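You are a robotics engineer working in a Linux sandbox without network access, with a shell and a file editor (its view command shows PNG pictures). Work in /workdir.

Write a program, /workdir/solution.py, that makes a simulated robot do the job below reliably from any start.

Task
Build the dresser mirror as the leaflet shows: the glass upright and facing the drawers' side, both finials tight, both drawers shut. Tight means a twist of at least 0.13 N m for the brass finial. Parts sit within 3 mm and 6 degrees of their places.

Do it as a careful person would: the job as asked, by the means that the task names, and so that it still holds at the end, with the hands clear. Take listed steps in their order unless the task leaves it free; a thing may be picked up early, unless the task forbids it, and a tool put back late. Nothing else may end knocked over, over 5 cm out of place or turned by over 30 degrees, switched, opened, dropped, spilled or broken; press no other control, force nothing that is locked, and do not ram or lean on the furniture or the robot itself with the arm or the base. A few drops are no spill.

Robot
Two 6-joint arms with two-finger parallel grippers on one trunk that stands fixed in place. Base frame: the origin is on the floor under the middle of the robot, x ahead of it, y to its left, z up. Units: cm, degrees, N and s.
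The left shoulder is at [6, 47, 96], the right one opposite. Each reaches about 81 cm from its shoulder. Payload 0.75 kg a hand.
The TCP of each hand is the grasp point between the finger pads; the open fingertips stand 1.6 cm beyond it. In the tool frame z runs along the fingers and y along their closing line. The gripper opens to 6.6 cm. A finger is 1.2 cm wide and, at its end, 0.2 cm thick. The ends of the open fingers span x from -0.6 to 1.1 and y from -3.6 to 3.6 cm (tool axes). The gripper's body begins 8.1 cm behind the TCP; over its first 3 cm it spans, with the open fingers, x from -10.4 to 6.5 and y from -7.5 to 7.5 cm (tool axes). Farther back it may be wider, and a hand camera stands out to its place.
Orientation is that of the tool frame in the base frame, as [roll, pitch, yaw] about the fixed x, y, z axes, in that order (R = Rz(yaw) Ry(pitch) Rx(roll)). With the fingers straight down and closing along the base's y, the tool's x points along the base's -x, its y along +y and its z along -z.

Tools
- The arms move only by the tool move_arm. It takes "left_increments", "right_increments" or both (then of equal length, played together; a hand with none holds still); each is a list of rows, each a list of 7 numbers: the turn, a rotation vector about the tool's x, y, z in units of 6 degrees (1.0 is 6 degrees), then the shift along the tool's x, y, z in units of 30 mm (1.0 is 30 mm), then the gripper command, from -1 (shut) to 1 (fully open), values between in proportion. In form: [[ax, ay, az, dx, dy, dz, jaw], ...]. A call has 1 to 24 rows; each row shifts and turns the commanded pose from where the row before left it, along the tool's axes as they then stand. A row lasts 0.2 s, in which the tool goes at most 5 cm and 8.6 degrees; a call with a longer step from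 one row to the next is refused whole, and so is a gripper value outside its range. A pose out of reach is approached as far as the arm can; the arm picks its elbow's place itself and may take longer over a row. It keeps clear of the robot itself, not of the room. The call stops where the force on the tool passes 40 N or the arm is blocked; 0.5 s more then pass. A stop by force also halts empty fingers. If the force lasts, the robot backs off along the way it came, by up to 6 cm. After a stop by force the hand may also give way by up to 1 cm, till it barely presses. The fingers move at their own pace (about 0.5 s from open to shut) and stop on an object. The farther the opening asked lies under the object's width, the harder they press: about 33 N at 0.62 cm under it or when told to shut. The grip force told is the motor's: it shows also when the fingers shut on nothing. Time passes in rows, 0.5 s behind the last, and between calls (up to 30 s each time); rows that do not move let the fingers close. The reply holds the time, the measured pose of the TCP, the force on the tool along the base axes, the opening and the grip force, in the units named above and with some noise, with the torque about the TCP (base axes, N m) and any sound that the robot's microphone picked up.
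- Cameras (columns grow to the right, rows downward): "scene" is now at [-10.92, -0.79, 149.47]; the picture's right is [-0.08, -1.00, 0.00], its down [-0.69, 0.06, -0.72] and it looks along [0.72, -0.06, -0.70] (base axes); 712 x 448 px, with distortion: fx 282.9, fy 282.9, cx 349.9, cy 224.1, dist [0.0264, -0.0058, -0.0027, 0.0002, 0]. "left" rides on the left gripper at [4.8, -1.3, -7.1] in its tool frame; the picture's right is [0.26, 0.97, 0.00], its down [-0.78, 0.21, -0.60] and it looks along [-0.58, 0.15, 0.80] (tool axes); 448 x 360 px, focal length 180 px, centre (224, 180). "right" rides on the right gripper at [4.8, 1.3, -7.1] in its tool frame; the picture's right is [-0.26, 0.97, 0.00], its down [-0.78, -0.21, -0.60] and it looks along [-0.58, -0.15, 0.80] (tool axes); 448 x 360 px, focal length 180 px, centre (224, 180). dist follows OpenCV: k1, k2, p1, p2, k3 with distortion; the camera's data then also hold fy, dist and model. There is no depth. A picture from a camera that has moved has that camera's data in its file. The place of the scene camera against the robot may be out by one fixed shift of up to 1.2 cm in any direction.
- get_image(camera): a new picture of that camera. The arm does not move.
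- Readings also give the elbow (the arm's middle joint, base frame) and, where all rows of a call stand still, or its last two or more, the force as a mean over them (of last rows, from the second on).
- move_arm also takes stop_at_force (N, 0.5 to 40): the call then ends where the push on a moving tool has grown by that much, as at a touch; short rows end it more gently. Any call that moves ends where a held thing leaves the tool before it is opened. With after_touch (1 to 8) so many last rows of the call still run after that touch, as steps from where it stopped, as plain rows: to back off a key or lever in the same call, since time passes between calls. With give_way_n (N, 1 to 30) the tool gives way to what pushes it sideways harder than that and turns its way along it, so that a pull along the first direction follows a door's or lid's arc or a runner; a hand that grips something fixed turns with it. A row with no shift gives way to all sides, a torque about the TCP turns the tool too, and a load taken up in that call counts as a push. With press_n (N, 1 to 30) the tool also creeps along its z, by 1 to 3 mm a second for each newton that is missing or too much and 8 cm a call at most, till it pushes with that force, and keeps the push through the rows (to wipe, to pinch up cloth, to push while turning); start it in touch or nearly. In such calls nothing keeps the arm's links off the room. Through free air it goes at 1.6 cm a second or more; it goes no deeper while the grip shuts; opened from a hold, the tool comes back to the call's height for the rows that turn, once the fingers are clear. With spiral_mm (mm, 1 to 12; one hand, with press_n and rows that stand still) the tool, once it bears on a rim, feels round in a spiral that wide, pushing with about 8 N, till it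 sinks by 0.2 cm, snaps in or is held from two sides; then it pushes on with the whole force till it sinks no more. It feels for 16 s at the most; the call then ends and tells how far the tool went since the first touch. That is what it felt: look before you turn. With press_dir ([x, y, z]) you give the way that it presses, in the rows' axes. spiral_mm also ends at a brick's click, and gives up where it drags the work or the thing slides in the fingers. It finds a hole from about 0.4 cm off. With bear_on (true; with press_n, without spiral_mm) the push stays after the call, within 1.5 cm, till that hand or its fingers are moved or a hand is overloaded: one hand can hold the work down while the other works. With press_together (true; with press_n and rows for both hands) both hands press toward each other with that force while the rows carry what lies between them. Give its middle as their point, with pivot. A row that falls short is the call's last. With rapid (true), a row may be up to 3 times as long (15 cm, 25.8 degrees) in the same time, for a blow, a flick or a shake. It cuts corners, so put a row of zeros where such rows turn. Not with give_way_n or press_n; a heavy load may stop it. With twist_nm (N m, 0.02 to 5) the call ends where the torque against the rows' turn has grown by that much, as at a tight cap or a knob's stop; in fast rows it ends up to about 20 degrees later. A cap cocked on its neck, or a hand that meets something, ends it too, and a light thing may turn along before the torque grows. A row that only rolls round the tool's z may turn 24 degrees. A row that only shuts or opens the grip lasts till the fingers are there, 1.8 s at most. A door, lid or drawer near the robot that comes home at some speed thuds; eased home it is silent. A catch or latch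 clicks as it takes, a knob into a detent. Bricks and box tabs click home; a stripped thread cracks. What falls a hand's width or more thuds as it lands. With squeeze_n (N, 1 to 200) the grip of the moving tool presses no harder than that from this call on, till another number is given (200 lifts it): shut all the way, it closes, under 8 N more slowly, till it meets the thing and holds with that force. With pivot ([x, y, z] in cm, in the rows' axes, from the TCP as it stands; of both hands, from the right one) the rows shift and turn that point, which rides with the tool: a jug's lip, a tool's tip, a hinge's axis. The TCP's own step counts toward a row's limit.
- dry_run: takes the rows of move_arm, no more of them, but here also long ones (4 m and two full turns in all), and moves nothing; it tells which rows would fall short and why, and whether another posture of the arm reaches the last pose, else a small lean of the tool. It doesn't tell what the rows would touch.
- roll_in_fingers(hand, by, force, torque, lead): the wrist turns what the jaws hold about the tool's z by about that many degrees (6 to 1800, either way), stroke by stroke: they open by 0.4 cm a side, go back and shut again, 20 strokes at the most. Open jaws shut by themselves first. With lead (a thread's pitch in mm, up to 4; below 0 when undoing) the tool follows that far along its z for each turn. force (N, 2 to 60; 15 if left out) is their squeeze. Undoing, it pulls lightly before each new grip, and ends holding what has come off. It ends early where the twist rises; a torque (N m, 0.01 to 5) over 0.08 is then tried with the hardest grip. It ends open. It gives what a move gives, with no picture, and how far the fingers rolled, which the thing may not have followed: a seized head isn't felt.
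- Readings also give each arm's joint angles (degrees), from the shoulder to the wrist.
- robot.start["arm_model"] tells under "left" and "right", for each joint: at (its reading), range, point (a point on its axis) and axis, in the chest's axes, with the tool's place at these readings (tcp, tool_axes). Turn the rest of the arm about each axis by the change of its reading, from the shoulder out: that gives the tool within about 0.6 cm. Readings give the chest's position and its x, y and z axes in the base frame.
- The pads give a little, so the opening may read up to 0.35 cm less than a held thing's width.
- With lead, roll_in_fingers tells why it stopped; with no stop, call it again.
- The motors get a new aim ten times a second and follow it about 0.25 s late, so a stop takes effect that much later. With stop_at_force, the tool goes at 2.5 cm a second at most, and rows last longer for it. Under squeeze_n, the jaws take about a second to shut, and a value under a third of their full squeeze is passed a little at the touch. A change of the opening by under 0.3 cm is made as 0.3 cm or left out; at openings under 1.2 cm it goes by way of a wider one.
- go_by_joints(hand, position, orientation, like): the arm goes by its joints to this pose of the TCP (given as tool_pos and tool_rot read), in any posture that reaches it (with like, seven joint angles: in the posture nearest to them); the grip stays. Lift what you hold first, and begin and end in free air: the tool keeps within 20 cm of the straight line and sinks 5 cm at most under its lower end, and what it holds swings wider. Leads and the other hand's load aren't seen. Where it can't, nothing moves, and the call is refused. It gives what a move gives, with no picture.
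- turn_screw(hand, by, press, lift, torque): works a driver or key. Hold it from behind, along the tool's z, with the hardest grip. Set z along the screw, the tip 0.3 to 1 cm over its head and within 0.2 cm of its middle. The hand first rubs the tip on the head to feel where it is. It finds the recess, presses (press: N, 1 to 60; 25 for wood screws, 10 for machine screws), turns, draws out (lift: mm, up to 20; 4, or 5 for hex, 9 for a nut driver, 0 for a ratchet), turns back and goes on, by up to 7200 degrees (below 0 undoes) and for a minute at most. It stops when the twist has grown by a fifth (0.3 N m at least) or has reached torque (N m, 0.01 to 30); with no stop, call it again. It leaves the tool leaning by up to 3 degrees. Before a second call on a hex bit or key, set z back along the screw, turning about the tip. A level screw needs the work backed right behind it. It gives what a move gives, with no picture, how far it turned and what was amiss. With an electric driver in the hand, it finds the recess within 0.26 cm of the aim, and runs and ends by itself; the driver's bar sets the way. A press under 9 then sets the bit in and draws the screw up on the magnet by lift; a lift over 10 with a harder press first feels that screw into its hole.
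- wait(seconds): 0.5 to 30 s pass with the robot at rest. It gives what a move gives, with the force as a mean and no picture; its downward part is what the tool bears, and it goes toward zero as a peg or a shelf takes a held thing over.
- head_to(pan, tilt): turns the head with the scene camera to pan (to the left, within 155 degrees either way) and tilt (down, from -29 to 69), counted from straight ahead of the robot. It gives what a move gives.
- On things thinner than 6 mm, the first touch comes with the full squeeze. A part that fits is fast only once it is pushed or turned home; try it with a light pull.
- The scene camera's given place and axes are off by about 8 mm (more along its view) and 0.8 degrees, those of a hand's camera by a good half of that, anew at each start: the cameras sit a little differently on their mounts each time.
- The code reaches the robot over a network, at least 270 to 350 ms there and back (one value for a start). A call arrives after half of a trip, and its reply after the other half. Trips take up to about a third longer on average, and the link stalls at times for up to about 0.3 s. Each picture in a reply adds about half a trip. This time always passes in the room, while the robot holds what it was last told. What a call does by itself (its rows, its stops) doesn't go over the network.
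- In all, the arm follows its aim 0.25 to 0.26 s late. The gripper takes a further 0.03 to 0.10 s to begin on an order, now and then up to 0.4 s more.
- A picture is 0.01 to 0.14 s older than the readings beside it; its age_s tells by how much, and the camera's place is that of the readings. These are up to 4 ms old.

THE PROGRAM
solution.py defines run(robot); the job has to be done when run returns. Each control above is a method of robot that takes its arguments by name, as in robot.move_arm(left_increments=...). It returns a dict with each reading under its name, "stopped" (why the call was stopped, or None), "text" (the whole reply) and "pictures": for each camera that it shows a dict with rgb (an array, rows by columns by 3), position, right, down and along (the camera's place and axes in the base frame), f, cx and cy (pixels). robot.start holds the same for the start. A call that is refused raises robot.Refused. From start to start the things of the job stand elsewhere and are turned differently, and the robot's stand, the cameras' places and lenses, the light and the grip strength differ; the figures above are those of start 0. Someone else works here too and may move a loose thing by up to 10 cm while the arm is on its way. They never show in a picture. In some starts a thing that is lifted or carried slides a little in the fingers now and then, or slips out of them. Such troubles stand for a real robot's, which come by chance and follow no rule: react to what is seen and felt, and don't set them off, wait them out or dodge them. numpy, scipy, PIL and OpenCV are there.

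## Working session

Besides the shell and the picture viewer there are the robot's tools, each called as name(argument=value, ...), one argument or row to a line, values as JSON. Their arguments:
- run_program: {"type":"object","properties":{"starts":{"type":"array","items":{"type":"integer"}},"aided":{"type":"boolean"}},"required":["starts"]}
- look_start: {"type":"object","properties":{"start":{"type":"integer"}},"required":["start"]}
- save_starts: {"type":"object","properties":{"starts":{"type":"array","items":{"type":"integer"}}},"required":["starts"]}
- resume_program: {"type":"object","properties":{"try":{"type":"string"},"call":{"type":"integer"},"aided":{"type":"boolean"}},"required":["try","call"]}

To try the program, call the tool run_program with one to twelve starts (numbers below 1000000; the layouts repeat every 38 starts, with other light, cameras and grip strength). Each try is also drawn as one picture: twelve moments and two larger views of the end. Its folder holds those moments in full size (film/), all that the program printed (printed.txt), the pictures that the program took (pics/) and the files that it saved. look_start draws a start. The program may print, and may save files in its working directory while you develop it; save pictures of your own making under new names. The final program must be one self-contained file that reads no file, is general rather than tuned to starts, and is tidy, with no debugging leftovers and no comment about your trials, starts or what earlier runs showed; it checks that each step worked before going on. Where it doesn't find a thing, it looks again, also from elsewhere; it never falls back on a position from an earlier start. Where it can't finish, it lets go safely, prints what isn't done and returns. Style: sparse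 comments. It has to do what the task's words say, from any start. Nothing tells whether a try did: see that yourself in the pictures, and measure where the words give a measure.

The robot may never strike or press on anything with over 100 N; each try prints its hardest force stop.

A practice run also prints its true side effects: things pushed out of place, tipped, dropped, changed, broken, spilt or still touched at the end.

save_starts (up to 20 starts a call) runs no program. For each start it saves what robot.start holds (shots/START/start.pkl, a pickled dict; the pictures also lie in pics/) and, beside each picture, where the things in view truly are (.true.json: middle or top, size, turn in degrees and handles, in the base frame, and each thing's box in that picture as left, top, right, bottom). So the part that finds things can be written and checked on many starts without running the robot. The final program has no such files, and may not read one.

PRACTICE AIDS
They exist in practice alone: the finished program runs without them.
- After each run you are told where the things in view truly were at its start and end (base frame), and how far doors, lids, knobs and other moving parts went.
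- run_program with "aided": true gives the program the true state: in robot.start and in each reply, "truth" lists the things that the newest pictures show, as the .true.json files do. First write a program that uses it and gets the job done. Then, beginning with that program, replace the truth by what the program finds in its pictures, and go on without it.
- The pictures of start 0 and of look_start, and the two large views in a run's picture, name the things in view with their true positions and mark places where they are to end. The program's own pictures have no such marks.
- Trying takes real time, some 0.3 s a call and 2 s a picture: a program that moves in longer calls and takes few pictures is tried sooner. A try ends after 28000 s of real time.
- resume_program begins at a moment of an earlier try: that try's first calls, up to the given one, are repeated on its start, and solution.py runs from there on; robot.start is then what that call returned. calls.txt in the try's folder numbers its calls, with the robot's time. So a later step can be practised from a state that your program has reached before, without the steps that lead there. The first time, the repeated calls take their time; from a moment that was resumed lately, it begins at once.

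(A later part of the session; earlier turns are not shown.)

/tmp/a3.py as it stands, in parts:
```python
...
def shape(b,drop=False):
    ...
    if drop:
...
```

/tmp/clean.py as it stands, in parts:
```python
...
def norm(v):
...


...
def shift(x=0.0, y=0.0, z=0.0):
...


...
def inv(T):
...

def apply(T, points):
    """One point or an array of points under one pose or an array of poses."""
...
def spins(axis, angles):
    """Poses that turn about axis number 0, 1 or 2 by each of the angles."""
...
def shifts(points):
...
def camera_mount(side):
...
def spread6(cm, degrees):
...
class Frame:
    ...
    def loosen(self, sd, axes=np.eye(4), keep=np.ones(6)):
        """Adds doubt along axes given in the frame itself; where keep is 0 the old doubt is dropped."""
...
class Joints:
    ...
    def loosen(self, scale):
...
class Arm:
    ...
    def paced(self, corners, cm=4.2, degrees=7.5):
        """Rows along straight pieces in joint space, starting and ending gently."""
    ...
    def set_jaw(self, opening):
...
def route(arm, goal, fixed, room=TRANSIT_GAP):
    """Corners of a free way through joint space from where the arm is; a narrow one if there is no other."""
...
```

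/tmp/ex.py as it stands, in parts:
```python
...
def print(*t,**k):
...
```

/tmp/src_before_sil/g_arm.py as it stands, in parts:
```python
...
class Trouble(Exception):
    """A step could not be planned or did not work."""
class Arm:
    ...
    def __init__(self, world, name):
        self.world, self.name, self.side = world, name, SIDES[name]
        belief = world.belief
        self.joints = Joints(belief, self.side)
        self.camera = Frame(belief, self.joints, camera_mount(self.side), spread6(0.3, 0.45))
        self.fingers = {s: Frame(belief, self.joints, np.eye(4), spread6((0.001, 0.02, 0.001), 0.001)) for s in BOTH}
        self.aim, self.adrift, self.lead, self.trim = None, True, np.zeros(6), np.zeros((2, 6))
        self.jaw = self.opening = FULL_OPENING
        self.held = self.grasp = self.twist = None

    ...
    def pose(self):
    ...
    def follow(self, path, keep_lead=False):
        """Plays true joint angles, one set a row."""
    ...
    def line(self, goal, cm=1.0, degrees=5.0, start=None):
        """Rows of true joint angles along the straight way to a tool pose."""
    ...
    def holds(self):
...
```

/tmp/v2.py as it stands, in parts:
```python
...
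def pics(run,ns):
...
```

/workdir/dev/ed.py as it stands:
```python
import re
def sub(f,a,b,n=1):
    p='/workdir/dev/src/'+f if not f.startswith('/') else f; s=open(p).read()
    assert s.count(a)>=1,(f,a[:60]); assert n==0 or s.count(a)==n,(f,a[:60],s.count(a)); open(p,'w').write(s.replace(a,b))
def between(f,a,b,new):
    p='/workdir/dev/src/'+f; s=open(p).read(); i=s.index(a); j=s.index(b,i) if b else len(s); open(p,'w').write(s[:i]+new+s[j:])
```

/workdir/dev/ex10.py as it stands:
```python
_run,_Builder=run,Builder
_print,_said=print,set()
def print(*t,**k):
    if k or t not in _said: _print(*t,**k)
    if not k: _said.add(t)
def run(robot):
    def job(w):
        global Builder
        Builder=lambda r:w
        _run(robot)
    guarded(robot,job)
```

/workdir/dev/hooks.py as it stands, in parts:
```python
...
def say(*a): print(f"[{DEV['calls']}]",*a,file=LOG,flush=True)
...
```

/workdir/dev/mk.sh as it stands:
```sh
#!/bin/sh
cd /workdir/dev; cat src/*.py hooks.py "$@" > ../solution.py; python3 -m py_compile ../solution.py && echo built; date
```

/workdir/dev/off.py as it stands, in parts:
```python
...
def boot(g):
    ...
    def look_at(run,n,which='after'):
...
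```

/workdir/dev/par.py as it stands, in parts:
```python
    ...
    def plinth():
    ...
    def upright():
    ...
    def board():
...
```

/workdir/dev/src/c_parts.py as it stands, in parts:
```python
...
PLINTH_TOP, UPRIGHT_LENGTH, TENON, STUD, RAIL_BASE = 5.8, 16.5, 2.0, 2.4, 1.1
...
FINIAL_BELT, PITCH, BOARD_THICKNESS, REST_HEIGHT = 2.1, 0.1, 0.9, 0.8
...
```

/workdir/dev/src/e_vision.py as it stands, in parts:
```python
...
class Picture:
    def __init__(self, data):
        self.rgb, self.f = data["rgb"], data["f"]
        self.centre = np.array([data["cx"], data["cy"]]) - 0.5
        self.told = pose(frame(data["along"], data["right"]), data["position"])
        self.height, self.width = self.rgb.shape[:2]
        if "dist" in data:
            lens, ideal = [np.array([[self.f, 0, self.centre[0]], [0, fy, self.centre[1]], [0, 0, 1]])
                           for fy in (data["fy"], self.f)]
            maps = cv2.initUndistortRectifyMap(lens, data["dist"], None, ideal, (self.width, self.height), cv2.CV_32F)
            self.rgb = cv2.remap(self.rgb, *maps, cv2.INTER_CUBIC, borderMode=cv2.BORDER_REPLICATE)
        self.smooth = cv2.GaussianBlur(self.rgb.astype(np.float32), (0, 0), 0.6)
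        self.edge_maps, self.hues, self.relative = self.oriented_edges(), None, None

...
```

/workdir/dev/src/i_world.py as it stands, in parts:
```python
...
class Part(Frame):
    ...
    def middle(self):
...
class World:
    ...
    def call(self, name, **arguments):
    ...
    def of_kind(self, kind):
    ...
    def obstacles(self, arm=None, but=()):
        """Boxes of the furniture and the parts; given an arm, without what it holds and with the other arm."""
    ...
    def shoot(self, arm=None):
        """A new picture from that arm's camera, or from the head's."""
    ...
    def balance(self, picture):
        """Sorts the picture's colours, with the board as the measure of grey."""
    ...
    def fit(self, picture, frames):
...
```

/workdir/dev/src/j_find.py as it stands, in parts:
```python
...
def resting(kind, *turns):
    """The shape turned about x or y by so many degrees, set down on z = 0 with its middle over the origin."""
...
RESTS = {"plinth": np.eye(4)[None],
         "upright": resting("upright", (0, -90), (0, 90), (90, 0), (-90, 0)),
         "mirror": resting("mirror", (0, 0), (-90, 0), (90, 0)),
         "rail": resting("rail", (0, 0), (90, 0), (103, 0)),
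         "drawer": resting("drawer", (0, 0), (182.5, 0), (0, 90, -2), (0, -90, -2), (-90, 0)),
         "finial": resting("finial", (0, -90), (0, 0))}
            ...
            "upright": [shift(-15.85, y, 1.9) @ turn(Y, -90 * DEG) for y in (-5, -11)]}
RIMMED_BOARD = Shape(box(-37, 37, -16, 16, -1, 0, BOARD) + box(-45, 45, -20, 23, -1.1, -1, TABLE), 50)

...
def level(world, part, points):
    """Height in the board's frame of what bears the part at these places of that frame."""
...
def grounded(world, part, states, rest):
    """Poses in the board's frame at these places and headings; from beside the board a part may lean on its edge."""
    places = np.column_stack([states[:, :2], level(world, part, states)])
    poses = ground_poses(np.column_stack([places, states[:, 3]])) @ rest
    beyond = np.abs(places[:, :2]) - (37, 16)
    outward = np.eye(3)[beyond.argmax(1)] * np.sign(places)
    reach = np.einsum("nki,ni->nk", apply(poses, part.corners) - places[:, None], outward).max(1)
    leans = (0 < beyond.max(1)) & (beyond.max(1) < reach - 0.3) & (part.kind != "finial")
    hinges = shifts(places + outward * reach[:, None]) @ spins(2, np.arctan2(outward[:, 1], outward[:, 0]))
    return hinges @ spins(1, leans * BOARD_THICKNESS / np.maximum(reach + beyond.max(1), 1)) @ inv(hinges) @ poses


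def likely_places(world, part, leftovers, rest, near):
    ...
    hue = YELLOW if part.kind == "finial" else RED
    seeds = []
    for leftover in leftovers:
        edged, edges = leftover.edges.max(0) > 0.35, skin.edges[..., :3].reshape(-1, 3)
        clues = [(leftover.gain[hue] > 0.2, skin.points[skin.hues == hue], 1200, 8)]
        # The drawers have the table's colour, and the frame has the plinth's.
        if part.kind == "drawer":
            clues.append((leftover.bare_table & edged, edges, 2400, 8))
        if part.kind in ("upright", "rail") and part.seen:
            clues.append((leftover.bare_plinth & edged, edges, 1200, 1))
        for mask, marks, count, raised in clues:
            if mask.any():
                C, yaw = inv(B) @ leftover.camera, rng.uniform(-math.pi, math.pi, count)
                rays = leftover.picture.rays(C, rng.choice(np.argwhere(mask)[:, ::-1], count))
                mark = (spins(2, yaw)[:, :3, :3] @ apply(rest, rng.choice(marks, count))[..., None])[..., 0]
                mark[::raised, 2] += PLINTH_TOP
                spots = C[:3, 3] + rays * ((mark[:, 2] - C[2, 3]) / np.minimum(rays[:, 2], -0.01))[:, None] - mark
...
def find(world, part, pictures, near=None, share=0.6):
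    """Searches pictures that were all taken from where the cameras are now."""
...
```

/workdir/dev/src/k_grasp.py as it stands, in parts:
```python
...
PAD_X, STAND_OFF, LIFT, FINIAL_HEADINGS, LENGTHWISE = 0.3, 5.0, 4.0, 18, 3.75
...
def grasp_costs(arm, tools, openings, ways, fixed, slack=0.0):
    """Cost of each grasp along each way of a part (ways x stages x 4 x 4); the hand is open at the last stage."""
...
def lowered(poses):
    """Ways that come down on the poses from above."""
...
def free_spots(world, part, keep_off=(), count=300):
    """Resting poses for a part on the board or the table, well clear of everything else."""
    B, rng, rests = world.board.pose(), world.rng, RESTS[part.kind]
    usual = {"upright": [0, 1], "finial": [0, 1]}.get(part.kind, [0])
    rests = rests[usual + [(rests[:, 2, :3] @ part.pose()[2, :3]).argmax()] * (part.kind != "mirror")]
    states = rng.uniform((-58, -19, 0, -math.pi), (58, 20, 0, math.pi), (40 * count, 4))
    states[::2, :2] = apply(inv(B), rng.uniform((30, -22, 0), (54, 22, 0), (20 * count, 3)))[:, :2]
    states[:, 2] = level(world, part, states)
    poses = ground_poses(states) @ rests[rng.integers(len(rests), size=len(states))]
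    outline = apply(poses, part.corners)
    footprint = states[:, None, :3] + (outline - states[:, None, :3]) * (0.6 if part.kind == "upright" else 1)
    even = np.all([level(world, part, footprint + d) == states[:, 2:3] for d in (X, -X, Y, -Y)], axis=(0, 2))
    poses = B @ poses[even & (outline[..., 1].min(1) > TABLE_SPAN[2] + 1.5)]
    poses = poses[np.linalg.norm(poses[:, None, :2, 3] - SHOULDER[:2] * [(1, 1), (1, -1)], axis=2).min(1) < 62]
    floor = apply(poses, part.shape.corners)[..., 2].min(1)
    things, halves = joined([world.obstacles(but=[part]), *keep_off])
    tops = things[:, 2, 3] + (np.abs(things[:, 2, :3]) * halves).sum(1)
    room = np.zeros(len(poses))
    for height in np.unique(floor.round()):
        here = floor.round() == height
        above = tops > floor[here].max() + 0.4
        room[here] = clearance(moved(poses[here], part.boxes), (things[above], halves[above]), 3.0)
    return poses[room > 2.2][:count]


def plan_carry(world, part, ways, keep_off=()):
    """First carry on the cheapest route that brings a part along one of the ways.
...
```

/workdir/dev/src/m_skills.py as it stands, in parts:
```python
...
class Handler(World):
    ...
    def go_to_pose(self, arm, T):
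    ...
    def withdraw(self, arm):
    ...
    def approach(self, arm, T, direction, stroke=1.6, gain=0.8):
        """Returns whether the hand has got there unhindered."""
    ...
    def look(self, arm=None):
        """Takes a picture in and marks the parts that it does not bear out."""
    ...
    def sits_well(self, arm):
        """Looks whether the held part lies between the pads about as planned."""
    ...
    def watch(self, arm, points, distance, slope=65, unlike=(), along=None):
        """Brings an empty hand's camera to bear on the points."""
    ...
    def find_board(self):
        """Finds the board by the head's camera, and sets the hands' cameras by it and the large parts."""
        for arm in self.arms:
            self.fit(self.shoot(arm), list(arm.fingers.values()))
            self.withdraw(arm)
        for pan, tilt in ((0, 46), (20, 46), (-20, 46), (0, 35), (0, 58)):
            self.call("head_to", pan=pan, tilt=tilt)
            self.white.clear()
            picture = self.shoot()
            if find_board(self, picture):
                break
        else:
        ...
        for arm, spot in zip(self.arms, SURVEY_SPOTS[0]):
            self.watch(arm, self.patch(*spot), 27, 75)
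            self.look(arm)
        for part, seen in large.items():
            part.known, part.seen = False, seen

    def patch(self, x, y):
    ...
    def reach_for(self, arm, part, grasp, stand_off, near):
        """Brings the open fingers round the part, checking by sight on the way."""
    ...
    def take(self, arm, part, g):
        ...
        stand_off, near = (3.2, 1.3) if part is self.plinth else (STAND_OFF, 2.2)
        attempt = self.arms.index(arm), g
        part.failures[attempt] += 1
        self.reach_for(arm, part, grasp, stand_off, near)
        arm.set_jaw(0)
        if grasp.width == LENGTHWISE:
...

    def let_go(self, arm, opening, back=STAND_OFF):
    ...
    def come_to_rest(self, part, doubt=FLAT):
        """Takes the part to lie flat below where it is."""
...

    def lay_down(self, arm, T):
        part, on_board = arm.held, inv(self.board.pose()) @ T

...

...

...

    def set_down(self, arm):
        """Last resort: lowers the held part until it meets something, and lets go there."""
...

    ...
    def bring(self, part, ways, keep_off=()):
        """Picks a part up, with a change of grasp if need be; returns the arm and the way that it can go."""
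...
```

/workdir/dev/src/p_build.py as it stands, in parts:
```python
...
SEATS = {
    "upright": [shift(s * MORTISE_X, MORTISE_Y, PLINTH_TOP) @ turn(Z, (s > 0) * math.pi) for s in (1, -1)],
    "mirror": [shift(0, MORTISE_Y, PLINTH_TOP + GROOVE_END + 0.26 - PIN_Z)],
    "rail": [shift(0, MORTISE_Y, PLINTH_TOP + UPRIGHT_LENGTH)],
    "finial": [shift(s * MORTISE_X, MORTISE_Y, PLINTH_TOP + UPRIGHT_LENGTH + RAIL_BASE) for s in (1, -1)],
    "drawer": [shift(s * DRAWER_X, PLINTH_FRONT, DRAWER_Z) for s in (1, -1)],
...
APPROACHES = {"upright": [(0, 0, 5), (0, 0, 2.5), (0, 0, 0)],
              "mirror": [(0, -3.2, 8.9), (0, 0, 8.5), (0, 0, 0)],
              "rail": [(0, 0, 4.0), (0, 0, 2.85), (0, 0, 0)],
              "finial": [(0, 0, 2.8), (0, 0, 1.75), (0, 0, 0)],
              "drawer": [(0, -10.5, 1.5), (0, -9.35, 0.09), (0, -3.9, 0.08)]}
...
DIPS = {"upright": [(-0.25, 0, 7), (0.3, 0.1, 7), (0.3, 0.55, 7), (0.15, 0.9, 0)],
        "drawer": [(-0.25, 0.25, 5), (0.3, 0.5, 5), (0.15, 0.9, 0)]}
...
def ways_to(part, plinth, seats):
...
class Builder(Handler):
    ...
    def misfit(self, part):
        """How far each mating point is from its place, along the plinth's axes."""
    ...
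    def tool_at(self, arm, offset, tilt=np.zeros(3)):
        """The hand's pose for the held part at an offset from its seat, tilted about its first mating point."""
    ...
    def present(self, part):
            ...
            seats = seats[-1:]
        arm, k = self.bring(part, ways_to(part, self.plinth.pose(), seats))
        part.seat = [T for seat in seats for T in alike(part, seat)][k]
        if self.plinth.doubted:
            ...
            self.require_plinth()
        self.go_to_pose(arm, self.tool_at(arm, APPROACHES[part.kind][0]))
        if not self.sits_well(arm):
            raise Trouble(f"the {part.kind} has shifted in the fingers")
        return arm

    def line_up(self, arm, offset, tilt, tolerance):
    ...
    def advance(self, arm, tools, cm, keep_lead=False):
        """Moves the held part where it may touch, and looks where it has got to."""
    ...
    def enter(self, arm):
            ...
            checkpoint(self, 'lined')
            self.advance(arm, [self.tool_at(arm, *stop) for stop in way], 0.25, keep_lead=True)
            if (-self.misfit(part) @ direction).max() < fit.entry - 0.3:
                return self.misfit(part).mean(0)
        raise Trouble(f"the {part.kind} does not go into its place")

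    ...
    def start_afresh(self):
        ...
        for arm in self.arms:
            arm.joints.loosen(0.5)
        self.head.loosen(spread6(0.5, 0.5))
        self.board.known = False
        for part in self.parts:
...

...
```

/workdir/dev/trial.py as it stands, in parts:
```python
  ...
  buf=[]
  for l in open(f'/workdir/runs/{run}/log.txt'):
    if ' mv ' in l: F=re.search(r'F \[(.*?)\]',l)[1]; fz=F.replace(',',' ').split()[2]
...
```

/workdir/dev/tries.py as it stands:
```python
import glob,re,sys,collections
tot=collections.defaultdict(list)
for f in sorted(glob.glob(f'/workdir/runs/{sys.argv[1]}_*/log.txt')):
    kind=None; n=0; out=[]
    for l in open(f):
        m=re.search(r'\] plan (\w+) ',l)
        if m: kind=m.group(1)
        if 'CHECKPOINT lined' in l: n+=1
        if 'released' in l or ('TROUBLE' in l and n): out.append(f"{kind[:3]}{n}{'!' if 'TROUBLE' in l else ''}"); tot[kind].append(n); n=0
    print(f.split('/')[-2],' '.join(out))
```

View /tmp/m.png

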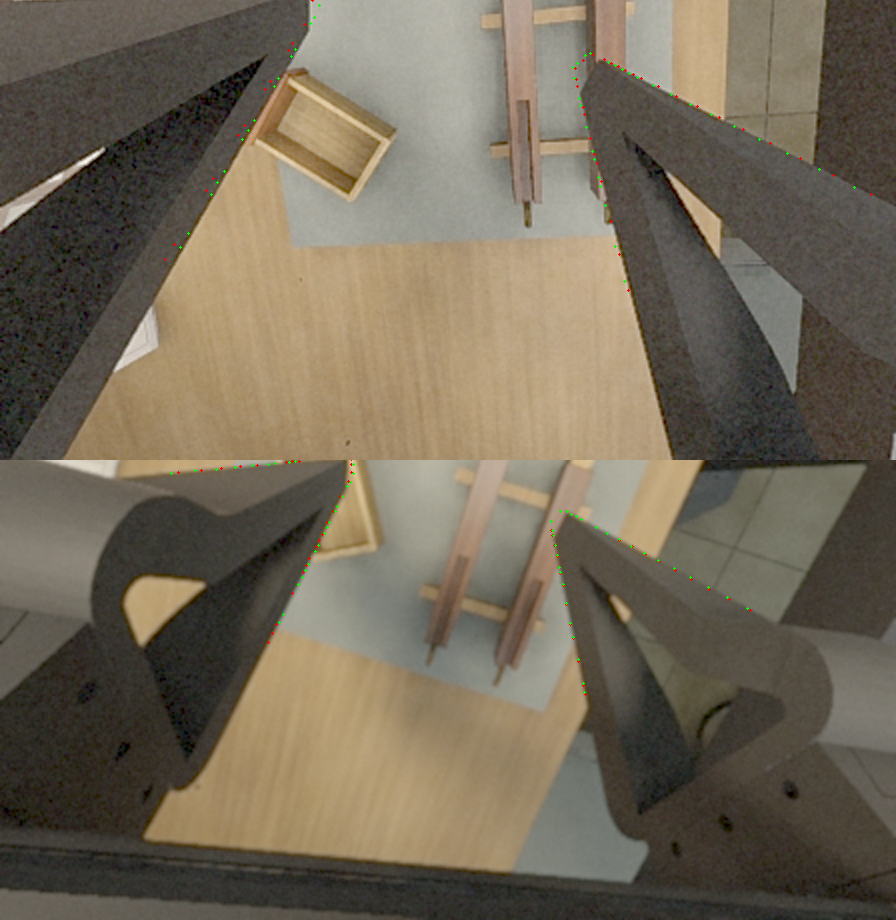

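```bash
cd /workdir/dev; python3 - <<'E'
from ed import *
sub('g_arm.py','camera_mount(self.side), spread6(0.3, 0.45))','camera_mount(self.side), spread6((0.32, 0.32, 0.7), 0.4))')
sub('m_skills.py','''        for arm in self.arms:
            self.fit(self.shoot(arm), list(arm.fingers.values()))
            self.withdraw(arm)
''','''        for arm in self.arms:
            self.withdraw(arm)
''')
sub('m_skills.py','''            self.watch(arm, self.patch(*spot), 27, 75)
            self.look(arm)
''','''            self.watch(arm, self.patch(*spot), 27, 75)
            self.fit(self.shoot(arm), list(arm.fingers.values()))
            arm.camera.loosen(spread6((0.01, 0.01, 0.08), 0.02))
            self.look(arm)
''')
sub('m_skills.py',"and sets the hands' cameras by it and the large parts.","and sets the hands' cameras by the fingers and the large parts.")
sub('p_build.py','''            arm.joints.loosen(0.5)
''','''            arm.joints.loosen(0.5)
            arm.camera.loosen(spread6((0.1, 0.1, 0.3), 0.1))
''')
sub('m_skills.py','''        attempt = self.arms.index(arm), g
        part.failures[attempt] += 1
        self.reach_for(arm, part, grasp, stand_off, near)
''','''        deeper = shift(z=0.2 * min(part.failures.sum(), 3) * (part is self.plinth))
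        attempt = self.arms.index(arm), g
        part.failures[attempt] += 1
        self.reach_for(arm, part, grasp._replace(pick=grasp.pick @ deeper), stand_off, near)
''')
# deeper push
sub('p_build.py','''            self.advance(arm, [self.tool_at(arm, *stop) for stop in way], 0.25, keep_lead=True)
            if (-self.misfit(part) @ direction).max() < fit.entry - 0.3:
                return self.misfit(part).mean(0)
''','''            for stops in (way, [way[-1], (way[-1][0] + direction, way[-1][1])]):
                self.advance(arm, [self.tool_at(arm, *stop) for stop in stops], 0.25, keep_lead=True)
                off = self.misfit(part)
                if (-off @ direction).max() < fit.entry - 0.3:
                    return off.mean(0)
                # What is centred in its opening and only binds there gets a deeper push.
                if part.kind not in DIPS or norm(np.cross(off, direction)) > fit.tolerance:
                    break
''')
# swung parts
sub('p_build.py','''        arm, k = self.bring(part, ways_to(part, self.plinth.pose(), seats))
''','''        ways = ways_to(part, self.plinth.pose(), seats)
        arm, k = self.bring(part, ways)
''')
sub('p_build.py','''        self.go_to_pose(arm, self.tool_at(arm, APPROACHES[part.kind][0]))
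        if not self.sits_well(arm):
            raise Trouble(f"the {part.kind} has shifted in the fingers")
        return arm
''','''        for _ in range(2):
            self.go_to_pose(arm, self.tool_at(arm, APPROACHES[part.kind][0]))
            if self.sits_well(arm):
                return arm
            if np.isinf(self.carrying_costs(arm, part.mean, ways[k:k + 1])):
                break
        raise Trouble(f"the {part.kind} has shifted in the fingers")
''')
between('m_skills.py','    def lay_down(self, arm, T):','    def set_down(self, arm):','''    def lay_down(self, arm, T, in_hand=None):
        """Lays the held part down at T. Given another pose in the hand, the surface turns it to that one."""
        part, on_board = arm.held, inv(self.board.pose()) @ T

        def tool(height):
            return shift(z=height) @ self.board.pose() @ on_board @ inv(part.mean if in_hand is None else in_hand)

        hanging = apply(T, part.corners)[:, 2].min() - apply(tool(0) @ part.mean, part.corners)[:, 2].min()
        self.go_to_pose(arm, tool(hanging + LIFT))
        self.look(arm)
        self.approach(arm, tool(hanging + 0.7), -Z)
        arm.follow(arm.line(tool(-0.05), 0.2, start=tool(hanging + 0.7)), keep_lead=True)
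        if not arm.holds():
            raise Trouble(f"the {part.kind} has slipped from the fingers")
        part.mean = part.mean if in_hand is None else in_hand
        self.come_to_rest(part)
        self.let_go(arm, arm.grasp.opening)
        self.look(arm)

    def carrying_costs(self, arm, in_hand, ways):
        fixed = self.obstacles(but=[arm.held])
        return grasp_costs(arm, inv(in_hand)[None], np.array([arm.grasp.opening]), ways, fixed)[:, 0]

    def put_away(self, arm):
        """Lays the held part down at the nearest spot that suits it as it is held, or else as it was taken."""
        part = arm.held
        for in_hand, count in itertools.product((None, inv(arm.grasp.tool)), (400, 2500)):
            spots = free_spots(self, part, count=count)
            costs = self.carrying_costs(arm, part.mean if in_hand is None else in_hand, lowered(spots))
            costs += np.linalg.norm(spots[:, :3, 3] - part.middle(), axis=1) / 25
            if np.isfinite(costs).any():
                return self.lay_down(arm, spots[costs.argmin()], in_hand)
        raise Trouble(f"there is no room to lay the {part.kind} down")

''')
sub('j_find.py','''    return hinges @ spins(1, leans * BOARD_THICKNESS / np.maximum(reach + beyond.max(1), 1)) @ inv(hinges) @ poses
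''','''    poses = hinges @ spins(1, leans * BOARD_THICKNESS / np.maximum(reach + beyond.max(1), 1)) @ inv(hinges) @ poses
    return propped(world, part, poses) if part.seen and part.kind in LONG else poses


def propped(world, part, poses):
    """Tilts those poses of a long part at which only one end is over the plinth."""
    size = part.shape.high - part.shape.low
    middles, ahead = apply(poses, part.centre), poses[:, :3, size.argmax()] * (1, 1, 0)
    slopes, steps = np.radians(np.arange(-42, 43, 3))[:, None], np.linspace(-0.47, 0.47, 21) * size.max()
    ends = level(world, part, middles[:, None] + steps[:, None] * ahead[:, None])
    i = np.flatnonzero((ends.max(1) == PLINTH_TOP) & (ends[:, len(steps) // 2] < PLINTH_TOP))
    below = level(world, part, middles[i, None, None] + (np.cos(slopes) * steps)[..., None] * ahead[i, None, None])
    heights = (below - np.sin(slopes) * steps).max(2)
    hinges = shifts(middles[i]) @ spins(2, np.arctan2(ahead[i, 1], ahead[i, 0]))
    raised = shifts(np.outer(heights.min(1) - ends[i, len(steps) // 2], Z))
    poses[i] = raised @ hinges @ spins(1, -slopes[heights.argmin(1), 0]) @ inv(hinges) @ poses[i]
    return poses
''')
sub('j_find.py','if part.kind in ("upright", "rail") and part.seen:','if part.seen and part.kind in LONG:')
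sub('j_find.py','RIMMED_BOARD = ','LONG = ("upright", "rail")\nRIMMED_BOARD = ')
E
cat > /tmp/c1.py <<'E'
import sys; sys.path.insert(0,'/workdir/dev')
from off import *; boot(globals())
for ns in ((168,169),(177,178,179),(187,188,189),(202,203),(220,221)):
    w,p=look_at('036_start72',ns[-1]); pics=[p]
    for n in ns[:-1]:
        w2,q=look_at('036_start72',n); q.camera=w.belief.nodes[q.d['camera']]; w.balance(q); pics.append(q)
    part=[u for u in w.of_kind('upright') if not u.known][0]; DEV['truth']=p.d['truth']
    find(w,part,pics,share=.68)
E
OMP_NUM_THREADS=1 python3 /tmp/c1.py; for r in ../runs/0[23]*; do awk '/\] plan /{p=$3} /move_arm.*left the tool|slipped from/{if(!/TROUBLE.*left the tool/)print FILENAME,$1,p}' $r/log.txt 2>/dev/null; done | sed 's/..\/runs\///;s/\/log.txt//' | tr '\n' ';'; ls -d ../runs/0[23]* | wc -l
```

```text
[168] find upright True [(146, 0.78), (142, 0.73), (139, 0.73)] [ 40.02 -10.99  81.4 ]  upr err[0.3 0.  0.1] t55 8.5s
[178] find upright True [(146, 0.86), (142, 0.9), (111, 0.75)] [ 40.06 -11.28  81.32]  upr err[ 0.4 -0.3  0. ] t55 11.1s
[188] find upright True [(83, 0.86), (80, 0.94), (72, 0.88)] [ 40.01 -11.21  81.41]  upr err[ 0.3 -0.2  0.1] t55 10.1s
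[202] find upright True [(128, 0.95), (107, 0.84), (91, 0.74)] [ 39.86 -11.18  81.44]  upr err[ 0.2 -0.2  0.1] t55 8.6s
[220] find upright True [(128, 0.9), (112, 0.96), (107, 0.77)] [ 39.98 -11.26  81.54]  upr err[ 0.3 -0.3  0.2] t55 7.2s
022_start20 [138] upright;022_start20 [246] rail;030_start15 [515] mirror;030_start15 [814] finial;030_start26 [65] finial;035_start44 [191] mirror;035_start49 [50] finial;035_start52 [48] rail;035_start52 [122] upright;036_start58 [142] upright;036_start72 [440] finial;036_start72 [456] finial;57
```

```bash
cd /workdir/dev; python3 - <<'E'
from ed import *
sub('k_grasp.py','''    states = rng.uniform((-58, -19''','''    if part is world.rail and part.pose()[2, 2] < 0.5:
        # A finger is under its base, so it is let go at a slant from which it tips upright.
        rests = shift(z=0.5) @ resting("rail", (42, 0))
    states = rng.uniform((-58, -19''')
E
cat /tmp/w8.py; OMP_NUM_THREADS=1 python3 /tmp/w8.py
```

```text
import sys; sys.path.insert(0,'/tmp')
from v2 import *
import re
w=world_at('035_start39',[int(m) for m in re.findall(r'\[(\d+)\] CHECKPOINT step',open('/workdir/runs/035_start39/log.txt').read())][3])
print([(p.kind,p.fitted) for p in w.parts]); r=w.rail; rng=np.random.default_rng(1)
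for k in (1,2):
  for i in range(4):
    r.mean=RESTS['rail'][k]; S=[T for T in free_spots(w,r,count=300) if T[2,2]<.5]; r.mean=inv(w.board.pose())@S[i]
    try:
        for n in range(3):
            arm,g,T,t=plan_carry(w,r,ways_to(r,w.plinth.pose(),SEATS['rail']))
            if isinstance(t,int): break
            r.mean=inv(w.board.pose())@t
    except Trouble as e: print(e)
    print()
boot 2.007382392883301
[('plinth', False), ('mirror', True), ('upright', True), ('upright', True), ('rail', False), ('drawer', False), ('drawer', False), ('finial', False), ('finial', False)]Traceback (most recent call last):
  File "/tmp/w8.py", line 8, in <module>
    r.mean=RESTS['rail'][k]; S=[T for T in free_spots(w,r,count=300) if T[2,2]<.5]; r.mean=inv(w.board.pose())@S[i]
                                                                                                               ~^^^
IndexError: list index out of range
```

```bash
cd /workdir/dev; cat > /tmp/w8.py <<'E'
import sys; sys.path.insert(0,'/tmp')
from v2 import *
import re
w=world_at('035_start39',[int(m) for m in re.findall(r'\[(\d+)\] CHECKPOINT step',open('/workdir/runs/035_start39/log.txt').read())][3])
r=w.rail; r.mean=RESTS['rail'][0]; S=free_spots(w,r,count=300)
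for k in (1,2):
  for i in range(4):
    r.mean=inv(w.board.pose())@S[i+4*k]@inv(RESTS['rail'][0])@RESTS['rail'][k]; print('at',r.middle(),end=' ')
    try:
        for n in range(3):
            arm,g,T,t=plan_carry(w,r,ways_to(r,w.plinth.pose(),SEATS['rail']))
            if isinstance(t,int): break
            r.mean=inv(w.board.pose())@t; w.come_to_rest(r)
    except Trouble as e: print(e)
E
OMP_NUM_THREADS=1 python3 /tmp/w8.py | cut -c1-150; sed -n '/^def hand_boxes/,/^def /p' src/h_space.py src/d_robot.py | head -20; sed -n '/^def rail_shape/,/^def /p' src/c_parts.py
```

```text
boot 1.815152645111084
at [58.68 56.49 75.16] [177] plan rail left 90 cost 11.3 take 6.5 spot [40.55 49.85 75.31]
[177] plan rail left 4 cost 0.0 take 0.0 direct
at [56.78 49.96 75.17] [177] plan rail left 128 cost 11.3 take 6.5 spot [41.68 46.7  75.3 ]
[177] plan rail left 4 cost 0.0 take 0.0 direct
at [ 57.75 -58.07  75.19] [177] plan rail right 129 cost 11.3 take 6.5 spot [ 61.21 -50.69  75.29]
[177] plan rail right 8 cost 0.3 take 0.0 direct
at [ 54.81 -42.93  75.2 ] [177] plan rail right 91 cost 11.3 take 6.5 spot [ 41.64 -51.16  75.33]
[177] plan rail right 4 cost 0.0 take 0.0 direct
at [ 50.15 -46.71  75.02] [177] plan rail right 91 cost 11.5 take 6.7 spot [ 47.4  -52.15  75.32]
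[177] plan rail right 6 cost 0.0 take 0.0 direct
at [56.35 55.85 74.98] [177] plan rail left 129 cost 11.5 take 6.7 spot [51.9  49.25 75.28]
[177] plan rail left 3 cost 0.0 take 0.0 direct
at [ 51.26 -10.76  75.91] [177] plan rail right 92 cost 11.7 take 6.8 spot [ 44.71 -53.47  75.32]
[177] plan rail right 6 cost 0.0 take 0.0 direct
at [ 46.24 -20.11  75.92] [177] plan rail right 129 cost 11.5 take 6.7 spot [ 59.2  -46.69  75.29]
[177] plan rail right 7 cost 0.6 take 0.0 direct
def hand_boxes(T, opening):
    return joined([moved(T @ shifts(np.multiply.outer(opening, Y) * s / 2), FINGER_BOXES[s]) for s in BOTH]
                  + [moved(T, PALM)])


def arm_boxes(side, q, opening):
```

```bash
cd /workdir/dev; cat > ex15.py <<'E'
_present,_go=Builder.present,Builder.go
SAB=dict(rng=None,todo=None,armed=False)
_bring=Builder.bring
def bring(self,part,ways,keep_off=()):
    r=_bring(self,part,ways,keep_off)
    if SAB['rng'] is None:
        SAB['rng']=np.random.default_rng(int(abs(self.robot.start['left_tool_pos'][0])*1000+abs(self.robot.start['right_tool_pos'][1])*100))
        SAB['todo']=['rail']+[k for k in ('upright','finial','drawer') if SAB['rng'].random()<.6]+['mirror']*int(SAB['rng'].random()<.17)
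    SAB['armed']=r is not None and part.kind in SAB['todo']; return r
Builder.bring=bring
def go(self,arm,q):
    if SAB['armed'] and arm.held:
        SAB['armed']=False; SAB['todo'].remove(arm.held.kind); path=arm.paced(route(arm,q,self.obstacles(arm)))
        arm.follow(path[:max(int(len(path)*SAB['rng'].uniform(.25,.75)),2)]); print('dropping',arm.held.kind,'from',arm.held.middle()); say('DROP',arm.held.kind,arm.held.middle())
        arm.set_jaw(min(arm.opening+2.5,6.6)); self.call('wait',seconds=1); arm.set_jaw(0); arm.adrift=True
        if not arm.holds(): raise Trouble('dropped')
    return _go(self,arm,q)
Builder.go=go
E
./mk.sh ex15.py ex10.py; OMP_NUM_THREADS=1 python3 /tmp/t6.py 0 25 34 2>&1 | tail -4 | cut -c1-200
```

```text
built
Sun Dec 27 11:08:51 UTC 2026
import 1.8619146347045898 {'plinth': 56, 'upright': 266, 'mirror': 460, 'rail': 142, 'drawer': 137, 'finial': 322}
0 9 OK finial L 5 4.9 t0.9 > | finial R 11 5.8 t0.6 > | drawer R 0 5.3 t0.7 > | SLIDE l | SLIDE r | up L 94 6.6 t0.6 > | up R 92 1.3 t1.3 | up L 140 1.3 t1.2 | mirror R 348 1.7 t1.7 | rail R 3 0.0 t0.
25 9 OK rail L 9 4.0 t0.0 > | drawer R 0 5.3 t0.7 > | finial R 5 4.8 t0.8 > | SLIDE l | up L 94 6.6 t0.6 > | up R 92 1.3 t1.3 | up L 140 1.2 t1.2 | mirror R 326 0.7 t0.6 | rail L 6 0.1 t0.1 | finial R
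34 9 OK drawer L 0 5.3 t0.7 > | finial L 10 5.8 t0.6 > | rail R 9 5.3 t1.3 > | SLIDE l | up L 94 6.6 t0.6 > | up R 92 1.3 t1.3 | up L 94 7.3 t0.6 > | up L 140 2.0 t2.0 | mirror R 324 0.6 t0.6 | rail R
```

run_program(
  starts=[61,66,74,75,77,80,83,86],
  aided=true,
)

```text
start 61: the program ran to its end; ended at 1274 s after 524 calls; force stops 0; side effects: none; picture: runs/037_start61/film.png
truly, at the start (base frame, cm): mirror plinth middle [47.0, 5.0, 77.8], turned -90.0 degrees; mirror upright middle [31.5, 29.4, 76.8], turned -49.0 degrees; trinket drawer middle [53.2, 31.1, 76.7], turned 53.0 degrees; mirror upright middle [37.5, 29.4, 76.8], turned -49.0 degrees; trinket drawer middle [32.8, -13.5, 76.7], turned -90.0 degrees; framed mirror middle [53.5, -20.0, 82.0], turned -90.0 degrees; crest rail middle [44.5, -20.0, 76.7], turned -90.0 degrees; brass finial middle [27.2, -6.4, 76.1], turned 57.0 degrees; brass finial middle [36.0, -20.1, 76.1], turned 162.0 degrees; mirror project board middle [42.0, 5.0, 75.2], turned -90.0 degrees
truly, at the end (base frame, cm): mirror plinth middle [38.6, 0.8, 77.8], turned -89.0 degrees; mirror upright middle [39.7, 9.7, 89.1], turned -92.0 degrees; trinket drawer middle [36.6, 4.4, 78.1], turned -89.0 degrees; mirror upright middle [39.9, -8.0, 89.1], turned 89.0 degrees; trinket drawer middle [36.6, -2.7, 78.1], turned -89.0 degrees; framed mirror middle [39.8, 0.9, 89.4], turned -89.0 degrees; crest rail middle [39.7, 0.9, 99.0], turned -89.0 degrees; brass finial middle [39.7, 9.7, 100.2], turned -12.0 degrees; brass finial middle [39.9, -8.0, 100.2], turned -128.0 degrees
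Trying again: unhashable type: 'numpy.ndarray'.
The dresser mirror is built.

start 66: the program ran to its end; ended at 1664 s after 661 calls; force stops 0; side effects: none; picture: runs/037_start66/film.png
truly, at the start (base frame, cm): mirror plinth middle [52.0, 10.0, 77.8], turned -90.0 degrees; mirror upright middle [36.5, 34.4, 76.8], turned -45.0 degrees; trinket drawer middle [59.2, 28.1, 76.7], turned -3.0 degrees; mirror upright middle [42.5, 34.4, 76.8], turned -45.0 degrees; trinket drawer middle [31.0, -10.5, 76.7], turned 177.0 degrees; framed mirror middle [58.5, -15.0, 82.0], turned -90.0 degrees; crest rail middle [49.5, -15.0, 76.7], turned -90.0 degrees; brass finial middle [38.3, -3.9, 76.1], turned 57.0 degrees; brass finial middle [44.2, -5.2, 76.1], turned 127.0 degrees; mirror project board middle [47.0, 10.0, 75.2], turned -90.0 degrees
truly, at the end (base frame, cm): mirror plinth middle [38.1, 0.7, 77.8], turned -88.0 degrees; mirror upright middle [39.0, 9.5, 89.1], turned -91.0 degrees; trinket drawer middle [36.2, -2.8, 78.1], turned -88.0 degrees; mirror upright middle [39.6, -8.0, 89.1], turned 90.0 degrees; trinket drawer middle [36.0, 4.2, 78.1], turned -88.0 degrees; framed mirror middle [39.3, 0.7, 89.4], turned -88.0 degrees; crest rail middle [39.2, 0.8, 99.0], turned 92.0 degrees; brass finial middle [39.6, -8.0, 100.2], turned -126.0 degrees; brass finial middle [39.0, 9.5, 100.2], turned 32.0 degrees
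Trying again: unhashable type: 'numpy.ndarray'.
Trying again: the drawer does not come up well in the fingers.
The dresser mirror is built.

start 74: the program ran to its end; ended at 1449 s after 587 calls; force stops 0; side effects: none; picture: runs/037_start74/film.png
truly, at the start (base frame, cm): mirror plinth middle [52.5, 8.9, 77.8], turned 92.0 degrees; mirror upright middle [36.4, 28.8, 76.8], turned -47.0 degrees; trinket drawer middle [58.9, 31.9, 76.7], turned 169.0 degrees; mirror upright middle [42.4, 28.9, 76.8], turned -47.0 degrees; trinket drawer middle [32.8, 5.1, 76.7], turned -152.0 degrees; framed mirror middle [59.7, -20.1, 82.0], turned -88.0 degrees; crest rail middle [50.7, -20.3, 76.7], turned -88.0 degrees; brass finial middle [40.5, -5.6, 76.1], turned 1.0 degrees; brass finial middle [35.1, -27.1, 76.1], turned 62.0 degrees; mirror project board middle [47.5, 4.6, 75.2], turned -88.0 degrees
truly, at the end (base frame, cm): mirror plinth middle [39.4, 0.2, 77.8], turned -86.0 degrees; mirror upright middle [40.0, 9.0, 89.1], turned -89.0 degrees; trinket drawer middle [37.2, 3.5, 78.1], turned -86.0 degrees; mirror upright middle [41.2, -8.5, 89.1], turned 92.0 degrees; trinket drawer middle [37.7, -3.5, 78.1], turned -86.0 degrees; framed mirror middle [40.6, 0.2, 89.4], turned -85.0 degrees; crest rail middle [40.4, 0.3, 99.0], turned 94.0 degrees; brass finial middle [40.0, 9.0, 100.2], turned -125.0 degrees; brass finial middle [41.2, -8.5, 100.2], turned -124.0 degrees
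Trying again: unhashable type: 'numpy.ndarray'.
The dresser mirror is built.

start 75: the program ran to its end; ended at 1414 s after 576 calls; force stops 0; side effects: none; picture: runs/037_start75/film.png
truly, at the start (base frame, cm): mirror plinth middle [55.8, -5.8, 77.8], turned 4.0 degrees; mirror upright middle [39.9, 24.9, 76.8], turned -60.0 degrees; trinket drawer middle [58.8, 24.0, 76.7], turned -3.0 degrees; mirror upright middle [45.9, 25.1, 76.8], turned -60.0 degrees; trinket drawer middle [37.1, -5.8, 76.7], turned -28.0 degrees; framed mirror middle [63.2, -23.9, 82.0], turned -89.0 degrees; crest rail middle [54.2, -24.2, 76.7], turned -89.0 degrees; brass finial middle [41.8, -17.0, 76.1], turned 90.0 degrees; brass finial middle [38.3, -30.3, 76.1], turned 27.0 degrees; mirror project board middle [51.1, 0.8, 75.2], turned -89.0 degrees
truly, at the end (base frame, cm): mirror plinth middle [40.5, 0.7, 77.8], turned -84.0 degrees; mirror upright middle [42.7, -7.9, 89.1], turned 95.0 degrees; trinket drawer middle [38.2, 4.0, 78.1], turned -84.0 degrees; mirror upright middle [40.8, 9.6, 89.1], turned -86.0 degrees; trinket drawer middle [39.0, -3.0, 78.1], turned -84.0 degrees; framed mirror middle [41.7, 0.9, 89.4], turned -83.0 degrees; crest rail middle [41.6, 0.7, 99.0], turned -84.0 degrees; brass finial middle [42.7, -7.9, 100.2], turned -128.0 degrees; brass finial middle [40.8, 9.6, 100.2], turned 163.0 degrees
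Trying again: the left arm was stopped in row 7 (left hand): the held thing left the tool.
Trying again: unhashable type: 'numpy.ndarray'.
Trying again: the finial is not where it was.
The dresser mirror is built.

start 77: the program ran to its end; ended at 1297 s after 545 calls; force stops 0; side effects: none; picture: runs/037_start77/film.png
truly, at the start (base frame, cm): mirror plinth middle [52.0, 0.0, 77.8], turned -90.0 degrees; mirror upright middle [36.5, 24.4, 76.8], turned -56.0 degrees; trinket drawer middle [53.9, 20.7, 76.7], turned 23.0 degrees; mirror upright middle [42.5, 24.4, 76.8], turned -56.0 degrees; trinket drawer middle [37.1, -10.8, 76.7], turned -154.0 degrees; framed mirror middle [58.5, -25.0, 82.0], turned -90.0 degrees; crest rail middle [46.6, -33.6, 76.7], turned -79.0 degrees; brass finial middle [34.4, -25.9, 76.1], turned -110.0 degrees; brass finial middle [35.9, -31.4, 76.1], turned 179.0 degrees; mirror project board middle [47.0, 0.0, 75.2], turned -90.0 degrees
truly, at the end (base frame, cm): mirror plinth middle [38.8, 0.1, 77.8], turned -91.0 degrees; mirror upright middle [40.1, 8.8, 89.1], turned -93.0 degrees; trinket drawer middle [36.8, -3.5, 78.1], turned -91.0 degrees; mirror upright middle [39.9, -8.8, 89.1], turned 87.0 degrees; trinket drawer middle [36.9, 3.6, 78.1], turned -91.0 degrees; framed mirror middle [40.0, -0.1, 89.4], turned -91.0 degrees; crest rail middle [40.0, 0.1, 99.0], turned 90.0 degrees; brass finial middle [39.9, -8.8, 100.2], turned -105.0 degrees; brass finial middle [40.1, 8.8, 100.2], turned 158.0 degrees
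Trying again: unhashable type: 'numpy.ndarray'.
The dresser mirror is built.

start 80: the program ran to its end; ended at 1406 s after 584 calls; force stops 0; side effects: none; picture: runs/037_start80/film.png
truly, at the start (base frame, cm): mirror plinth middle [52.1, -0.2, 77.8], turned -92.0 degrees; mirror upright middle [37.4, 24.7, 76.8], turned -54.0 degrees; trinket drawer middle [58.1, 24.8, 76.7], turned 105.0 degrees; mirror upright middle [43.4, 24.5, 76.8], turned -54.0 degrees; trinket drawer middle [35.4, 1.5, 76.7], turned -90.0 degrees; framed mirror middle [57.9, -25.4, 82.0], turned -92.0 degrees; crest rail middle [40.3, -22.7, 76.7], turned -172.0 degrees; brass finial middle [31.4, -30.6, 76.1], turned -2.0 degrees; brass finial middle [42.6, -10.2, 76.1], turned 88.0 degrees; mirror project board middle [47.1, -0.1, 75.2], turned -92.0 degrees
truly, at the end (base frame, cm): mirror plinth middle [39.1, 0.6, 77.8], turned -94.0 degrees; mirror upright middle [40.9, 9.3, 89.1], turned -97.0 degrees; trinket drawer middle [37.4, 4.2, 78.1], turned -94.0 degrees; mirror upright middle [39.7, -8.3, 89.1], turned 85.0 degrees; trinket drawer middle [36.9, -2.8, 78.1], turned -94.0 degrees; framed mirror middle [40.3, 0.6, 89.4], turned -94.0 degrees; crest rail middle [40.2, 0.6, 99.0], turned -94.0 degrees; brass finial middle [40.9, 9.3, 100.2], turned 169.0 degrees; brass finial middle [39.7, -8.3, 100.2], turned -109.0 degrees
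Trying again: unhashable type: 'numpy.ndarray'.
The dresser mirror is built.

start 83: the program ran to its end; ended at 1648 s after 636 calls; force stops 0; side effects: none; picture: runs/037_start83/film.png
truly, at the start (base frame, cm): mirror plinth middle [50.3, 12.8, 77.8], turned -157.0 degrees; mirror upright middle [36.5, 39.4, 76.8], turned -70.0 degrees; trinket drawer middle [60.2, 34.3, 76.7], turned 152.0 degrees; mirror upright middle [42.5, 39.4, 76.8], turned -70.0 degrees; trinket drawer middle [37.8, -3.5, 76.7], turned -90.0 degrees; framed mirror middle [58.5, -10.0, 82.0], turned -90.0 degrees; crest rail middle [47.9, -18.8, 76.7], turned 104.0 degrees; brass finial middle [31.5, -9.9, 76.1], turned -53.0 degrees; brass finial middle [32.6, 2.8, 76.1], turned 62.0 degrees; mirror project board middle [47.0, 15.0, 75.2], turned -90.0 degrees
truly, at the end (base frame, cm): mirror plinth middle [38.8, 1.1, 77.8], turned -95.0 degrees; mirror upright middle [40.8, 9.8, 89.1], turned -97.0 degrees; trinket drawer middle [37.2, 4.8, 78.1], turned -95.0 degrees; mirror upright middle [39.3, -7.8, 89.1], turned 82.0 degrees; trinket drawer middle [36.6, -2.2, 78.1], turned -95.0 degrees; framed mirror middle [40.0, 0.9, 89.4], turned -94.0 degrees; crest rail middle [40.1, 1.0, 99.0], turned 85.0 degrees; brass finial middle [39.3, -7.8, 100.2], turned -87.0 degrees; brass finial middle [40.8, 9.8, 100.2], turned 28.0 degrees
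Trying again: the plinth is not where it was.
Trying again: unhashable type: 'numpy.ndarray'.
The dresser mirror is built.

start 86: the program ran to its end; ended at 1523 s after 588 calls; force stops 0; side effects: none; picture: runs/037_start86/film.png
truly, at the start (base frame, cm): mirror plinth middle [55.2, 8.6, 77.8], turned -6.0 degrees; mirror upright middle [41.9, 35.0, 76.8], turned -58.0 degrees; trinket drawer middle [60.8, 25.2, 76.7], turned -174.0 degrees; mirror upright middle [47.9, 34.8, 76.8], turned -58.0 degrees; trinket drawer middle [40.6, -7.5, 76.7], turned 149.0 degrees; framed mirror middle [62.6, -15.0, 82.0], turned -91.0 degrees; crest rail middle [53.6, -14.8, 76.7], turned -91.0 degrees; brass finial middle [40.0, 10.9, 76.1], turned -91.0 degrees; brass finial middle [48.9, -8.5, 76.1], turned 70.0 degrees; mirror project board middle [51.8, 10.3, 75.2], turned -91.0 degrees
truly, at the end (base frame, cm): mirror plinth middle [40.1, 0.3, 77.8], turned -91.0 degrees; mirror upright middle [41.4, 9.1, 89.1], turned -94.0 degrees; trinket drawer middle [38.2, 3.8, 78.1], turned -91.0 degrees; mirror upright middle [41.2, -8.5, 89.1], turned 87.0 degrees; trinket drawer middle [38.1, -3.1, 78.1], turned -91.0 degrees; framed mirror middle [41.3, 0.3, 89.4], turned -90.0 degrees; crest rail middle [41.1, 0.3, 99.0], turned -91.0 degrees; brass finial middle [41.4, 9.1, 100.2], turned 35.0 degrees; brass finial middle [41.2, -8.5, 100.2], turned -128.0 degrees
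Trying again: unhashable type: 'numpy.ndarray'.
The dresser mirror is built.
```

```bash
cd /workdir/dev; sed -i "s/print('dropping',arm.held.kind,'from',arm.held.middle())/print(f'dropping {arm.held.kind} from {arm.held.middle()}')/" ex15.py; python3 tries.py 037; f(){ n=$(grep "$2" ../runs/$1/log.txt | head -1| sed 's/\[\([0-9]*\).*/\1/'); ./lg $1 $((n-$3)) $((n+$4)) "$5" 150 | sed 's/np.float64//g;s/np.float32//g'; echo; }; f 037_start66 "does not come up" 12 8 'CHECKPOINT\|  mv \|find fin'; f 037_start83 "plinth is not where" 8 6 'CHECKPOINT\|  mv '; grep -c "missed" ../runs/037_*/log.txt | tr '\n' ' '
```

```text
037_start61 upr1 upr1 mir1 rai1 fin1 fin1 dra1 dra1
037_start66 upr1 upr1 mir1 rai1 fin1 fin1 dra1 dra1
037_start74 upr1 upr1 mir1 rai1 fin1 fin1 dra1 dra1
037_start75 upr1 upr1 mir1 rai2 fin1 fin1 dra1 dra1
037_start77 upr1 upr2 mir1 rai1 fin1 fin1 dra1 dra1
037_start80 upr2 upr1 mir1 rai1 fin1 fin1 dra1 dra1
037_start83 upr1 upr1 mir1 rai1 fin1 fin1 dra1 dra1
037_start86 upr1 upr1 mir1 rai1 fin2 fin1 dra1 dra1
[526] look left boa:0.99/104 dra:0.96/46 dra:0.93/179  pli err[0.5 0.2 0.4] t0
[528] look left boa:1.00/102 dra:0.62/10 dra:0.86/166  pli err[0.5 0.2 0.4] t0
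[528]   near [ 0.05  0.04 -0.01]
[529]   reached [-0.1  -0.12 -0.  ]
[530]   jaw l 0.0 -> 0.29 33.3 [52.43 38.75 78.05]
[533] look left dra:0.48/100 dra:0.82/31  dra err[0.3 0.2 0.1] t0 pli err[0.5 0.2 0.4] t0
[533]   swung -90.0 0
[535]   jaw l 2.2 -> 2.18 0.0 [52.32 38.65 78.08]
[537] TROUBLE the drawer does not come up well in the fingers
[539] look head boa:0.97/526 pli:0.76/141 mir:0.83/145 upr:0.97/32 upr:0.92/38 rai:0.97/105 dra:0.89/117 fin:0.93/49 fin:0.87/46  pli err[0.5 0.2 0.4]
[540] look left boa:0.97/431 pli:0.97/42 upr:0.97/20 dra:0.90/103  pli err[0.5 0.2 0.4] t0
[540] find drawer True [(201, 0.92), (194, 0.92), (151, 0.7)] [53.66 41.48 76.81]  dra err[0.4 0.2 0.1] t0 6.5s
[540] plan drawer left 29 cost 1.0 take 0.7 direct
[542] look left boa:0.64/61 dra:0.93/184 dra:0.94/22  pli err[0.5 0.2 0.4] t0
[544] look left boa:0.62/45 dra:0.92/165  pli err[0.5 0.2 0.4] t0
[544]   near [ 0.04 -0.01  0.15]
[545]   reached [ 0.1  -0.11  0.18]

[99]   jaw r 4.6 -> 4.56 0.1 [ 43.27 -19.9   77.89]
[102] look right boa:0.82/262 pli:0.58/45 mir:0.81/129 rai:0.88/11 fin:0.89/117  pli err[3.8 2.4 0.4] t0
[102] slide [ 2.16  3.31  0.   -1.16] [14.   -8.    0.   -0.07] [] [('left', np.int64(9), 22)]
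[105] look left pli:0.30/134 boa:1.00/41  pli err[3.8 2.4 0.4] t0
[105] find plinth True [(10, 0.69), (7, 0.49), (6, 0.42)] [49.6  17.07 78.29]  pli err[3.5 6.3 0.5] t0 1.0s
[105] TROUBLE the plinth is not where it was
[105] slide [-1.27  3.18  0.    0.44] [14.   -8.    0.   -0.07] [] [('left', np.int64(0), 21)]
[107] look left pli:0.18/204 boa:0.86/113 upr:0.67/27 upr:0.97/121  pli err[3.5 6.3 0.5] t0
[107] find plinth True [(93, 0.98), (91, 0.98), (62, 0.72)] [45.65 11.11 78.15]  pli err[-0.4  0.3  0.3] t0 1.3s
[107] TROUBLE the plinth is not where it was
[111] leaflet [-31.79  25.29  -0.9    0.21] 9374.656295786584
[111] find plinth True [(90, 0.94), (90, 0.96), (83, 0.78)] [45.72 11.01 78.21]  pli err[-0.4  0.2  0.4] t0 1.1s
[111] find mirror True [(111, 0.97)] [58.32 -9.77 81.99]  mir err[-0.2  0.2 -0. ] t0 0.3s
[111] find upright True [(75, 0.91), (74, 0.87)] [41.92 39.6  76.79]  upr err[-0.6  0.1 -0. ] t90 0.3s
[111] find upright True [(74, 0.87), (0, 0.93)] [35.88 39.58 76.79]  upr err[-0.6  0.1 -0. ] t90 0.3s
[111] find rail True [(96, 0.98), (93, 0.98), (69, 0.79)] [ 40.18 -36.28  75.78]  rai err[-0.  0. -0.] t0 2.6s

../runs/037_start61/log.txt:0 ../runs/037_start66/log.txt:0 ../runs/037_start74/log.txt:0 ../runs/037_start75/log.txt:0 ../runs/037_start77/log.txt:0 ../runs/037_start80/log.txt:0 ../runs/037_start83/log.txt:0 ../runs/037_start86/log.txt:0 
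```

```bash
cd /workdir/dev; ./mk.sh ex15.py ex10.py
```

```text
built
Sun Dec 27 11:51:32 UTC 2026
```

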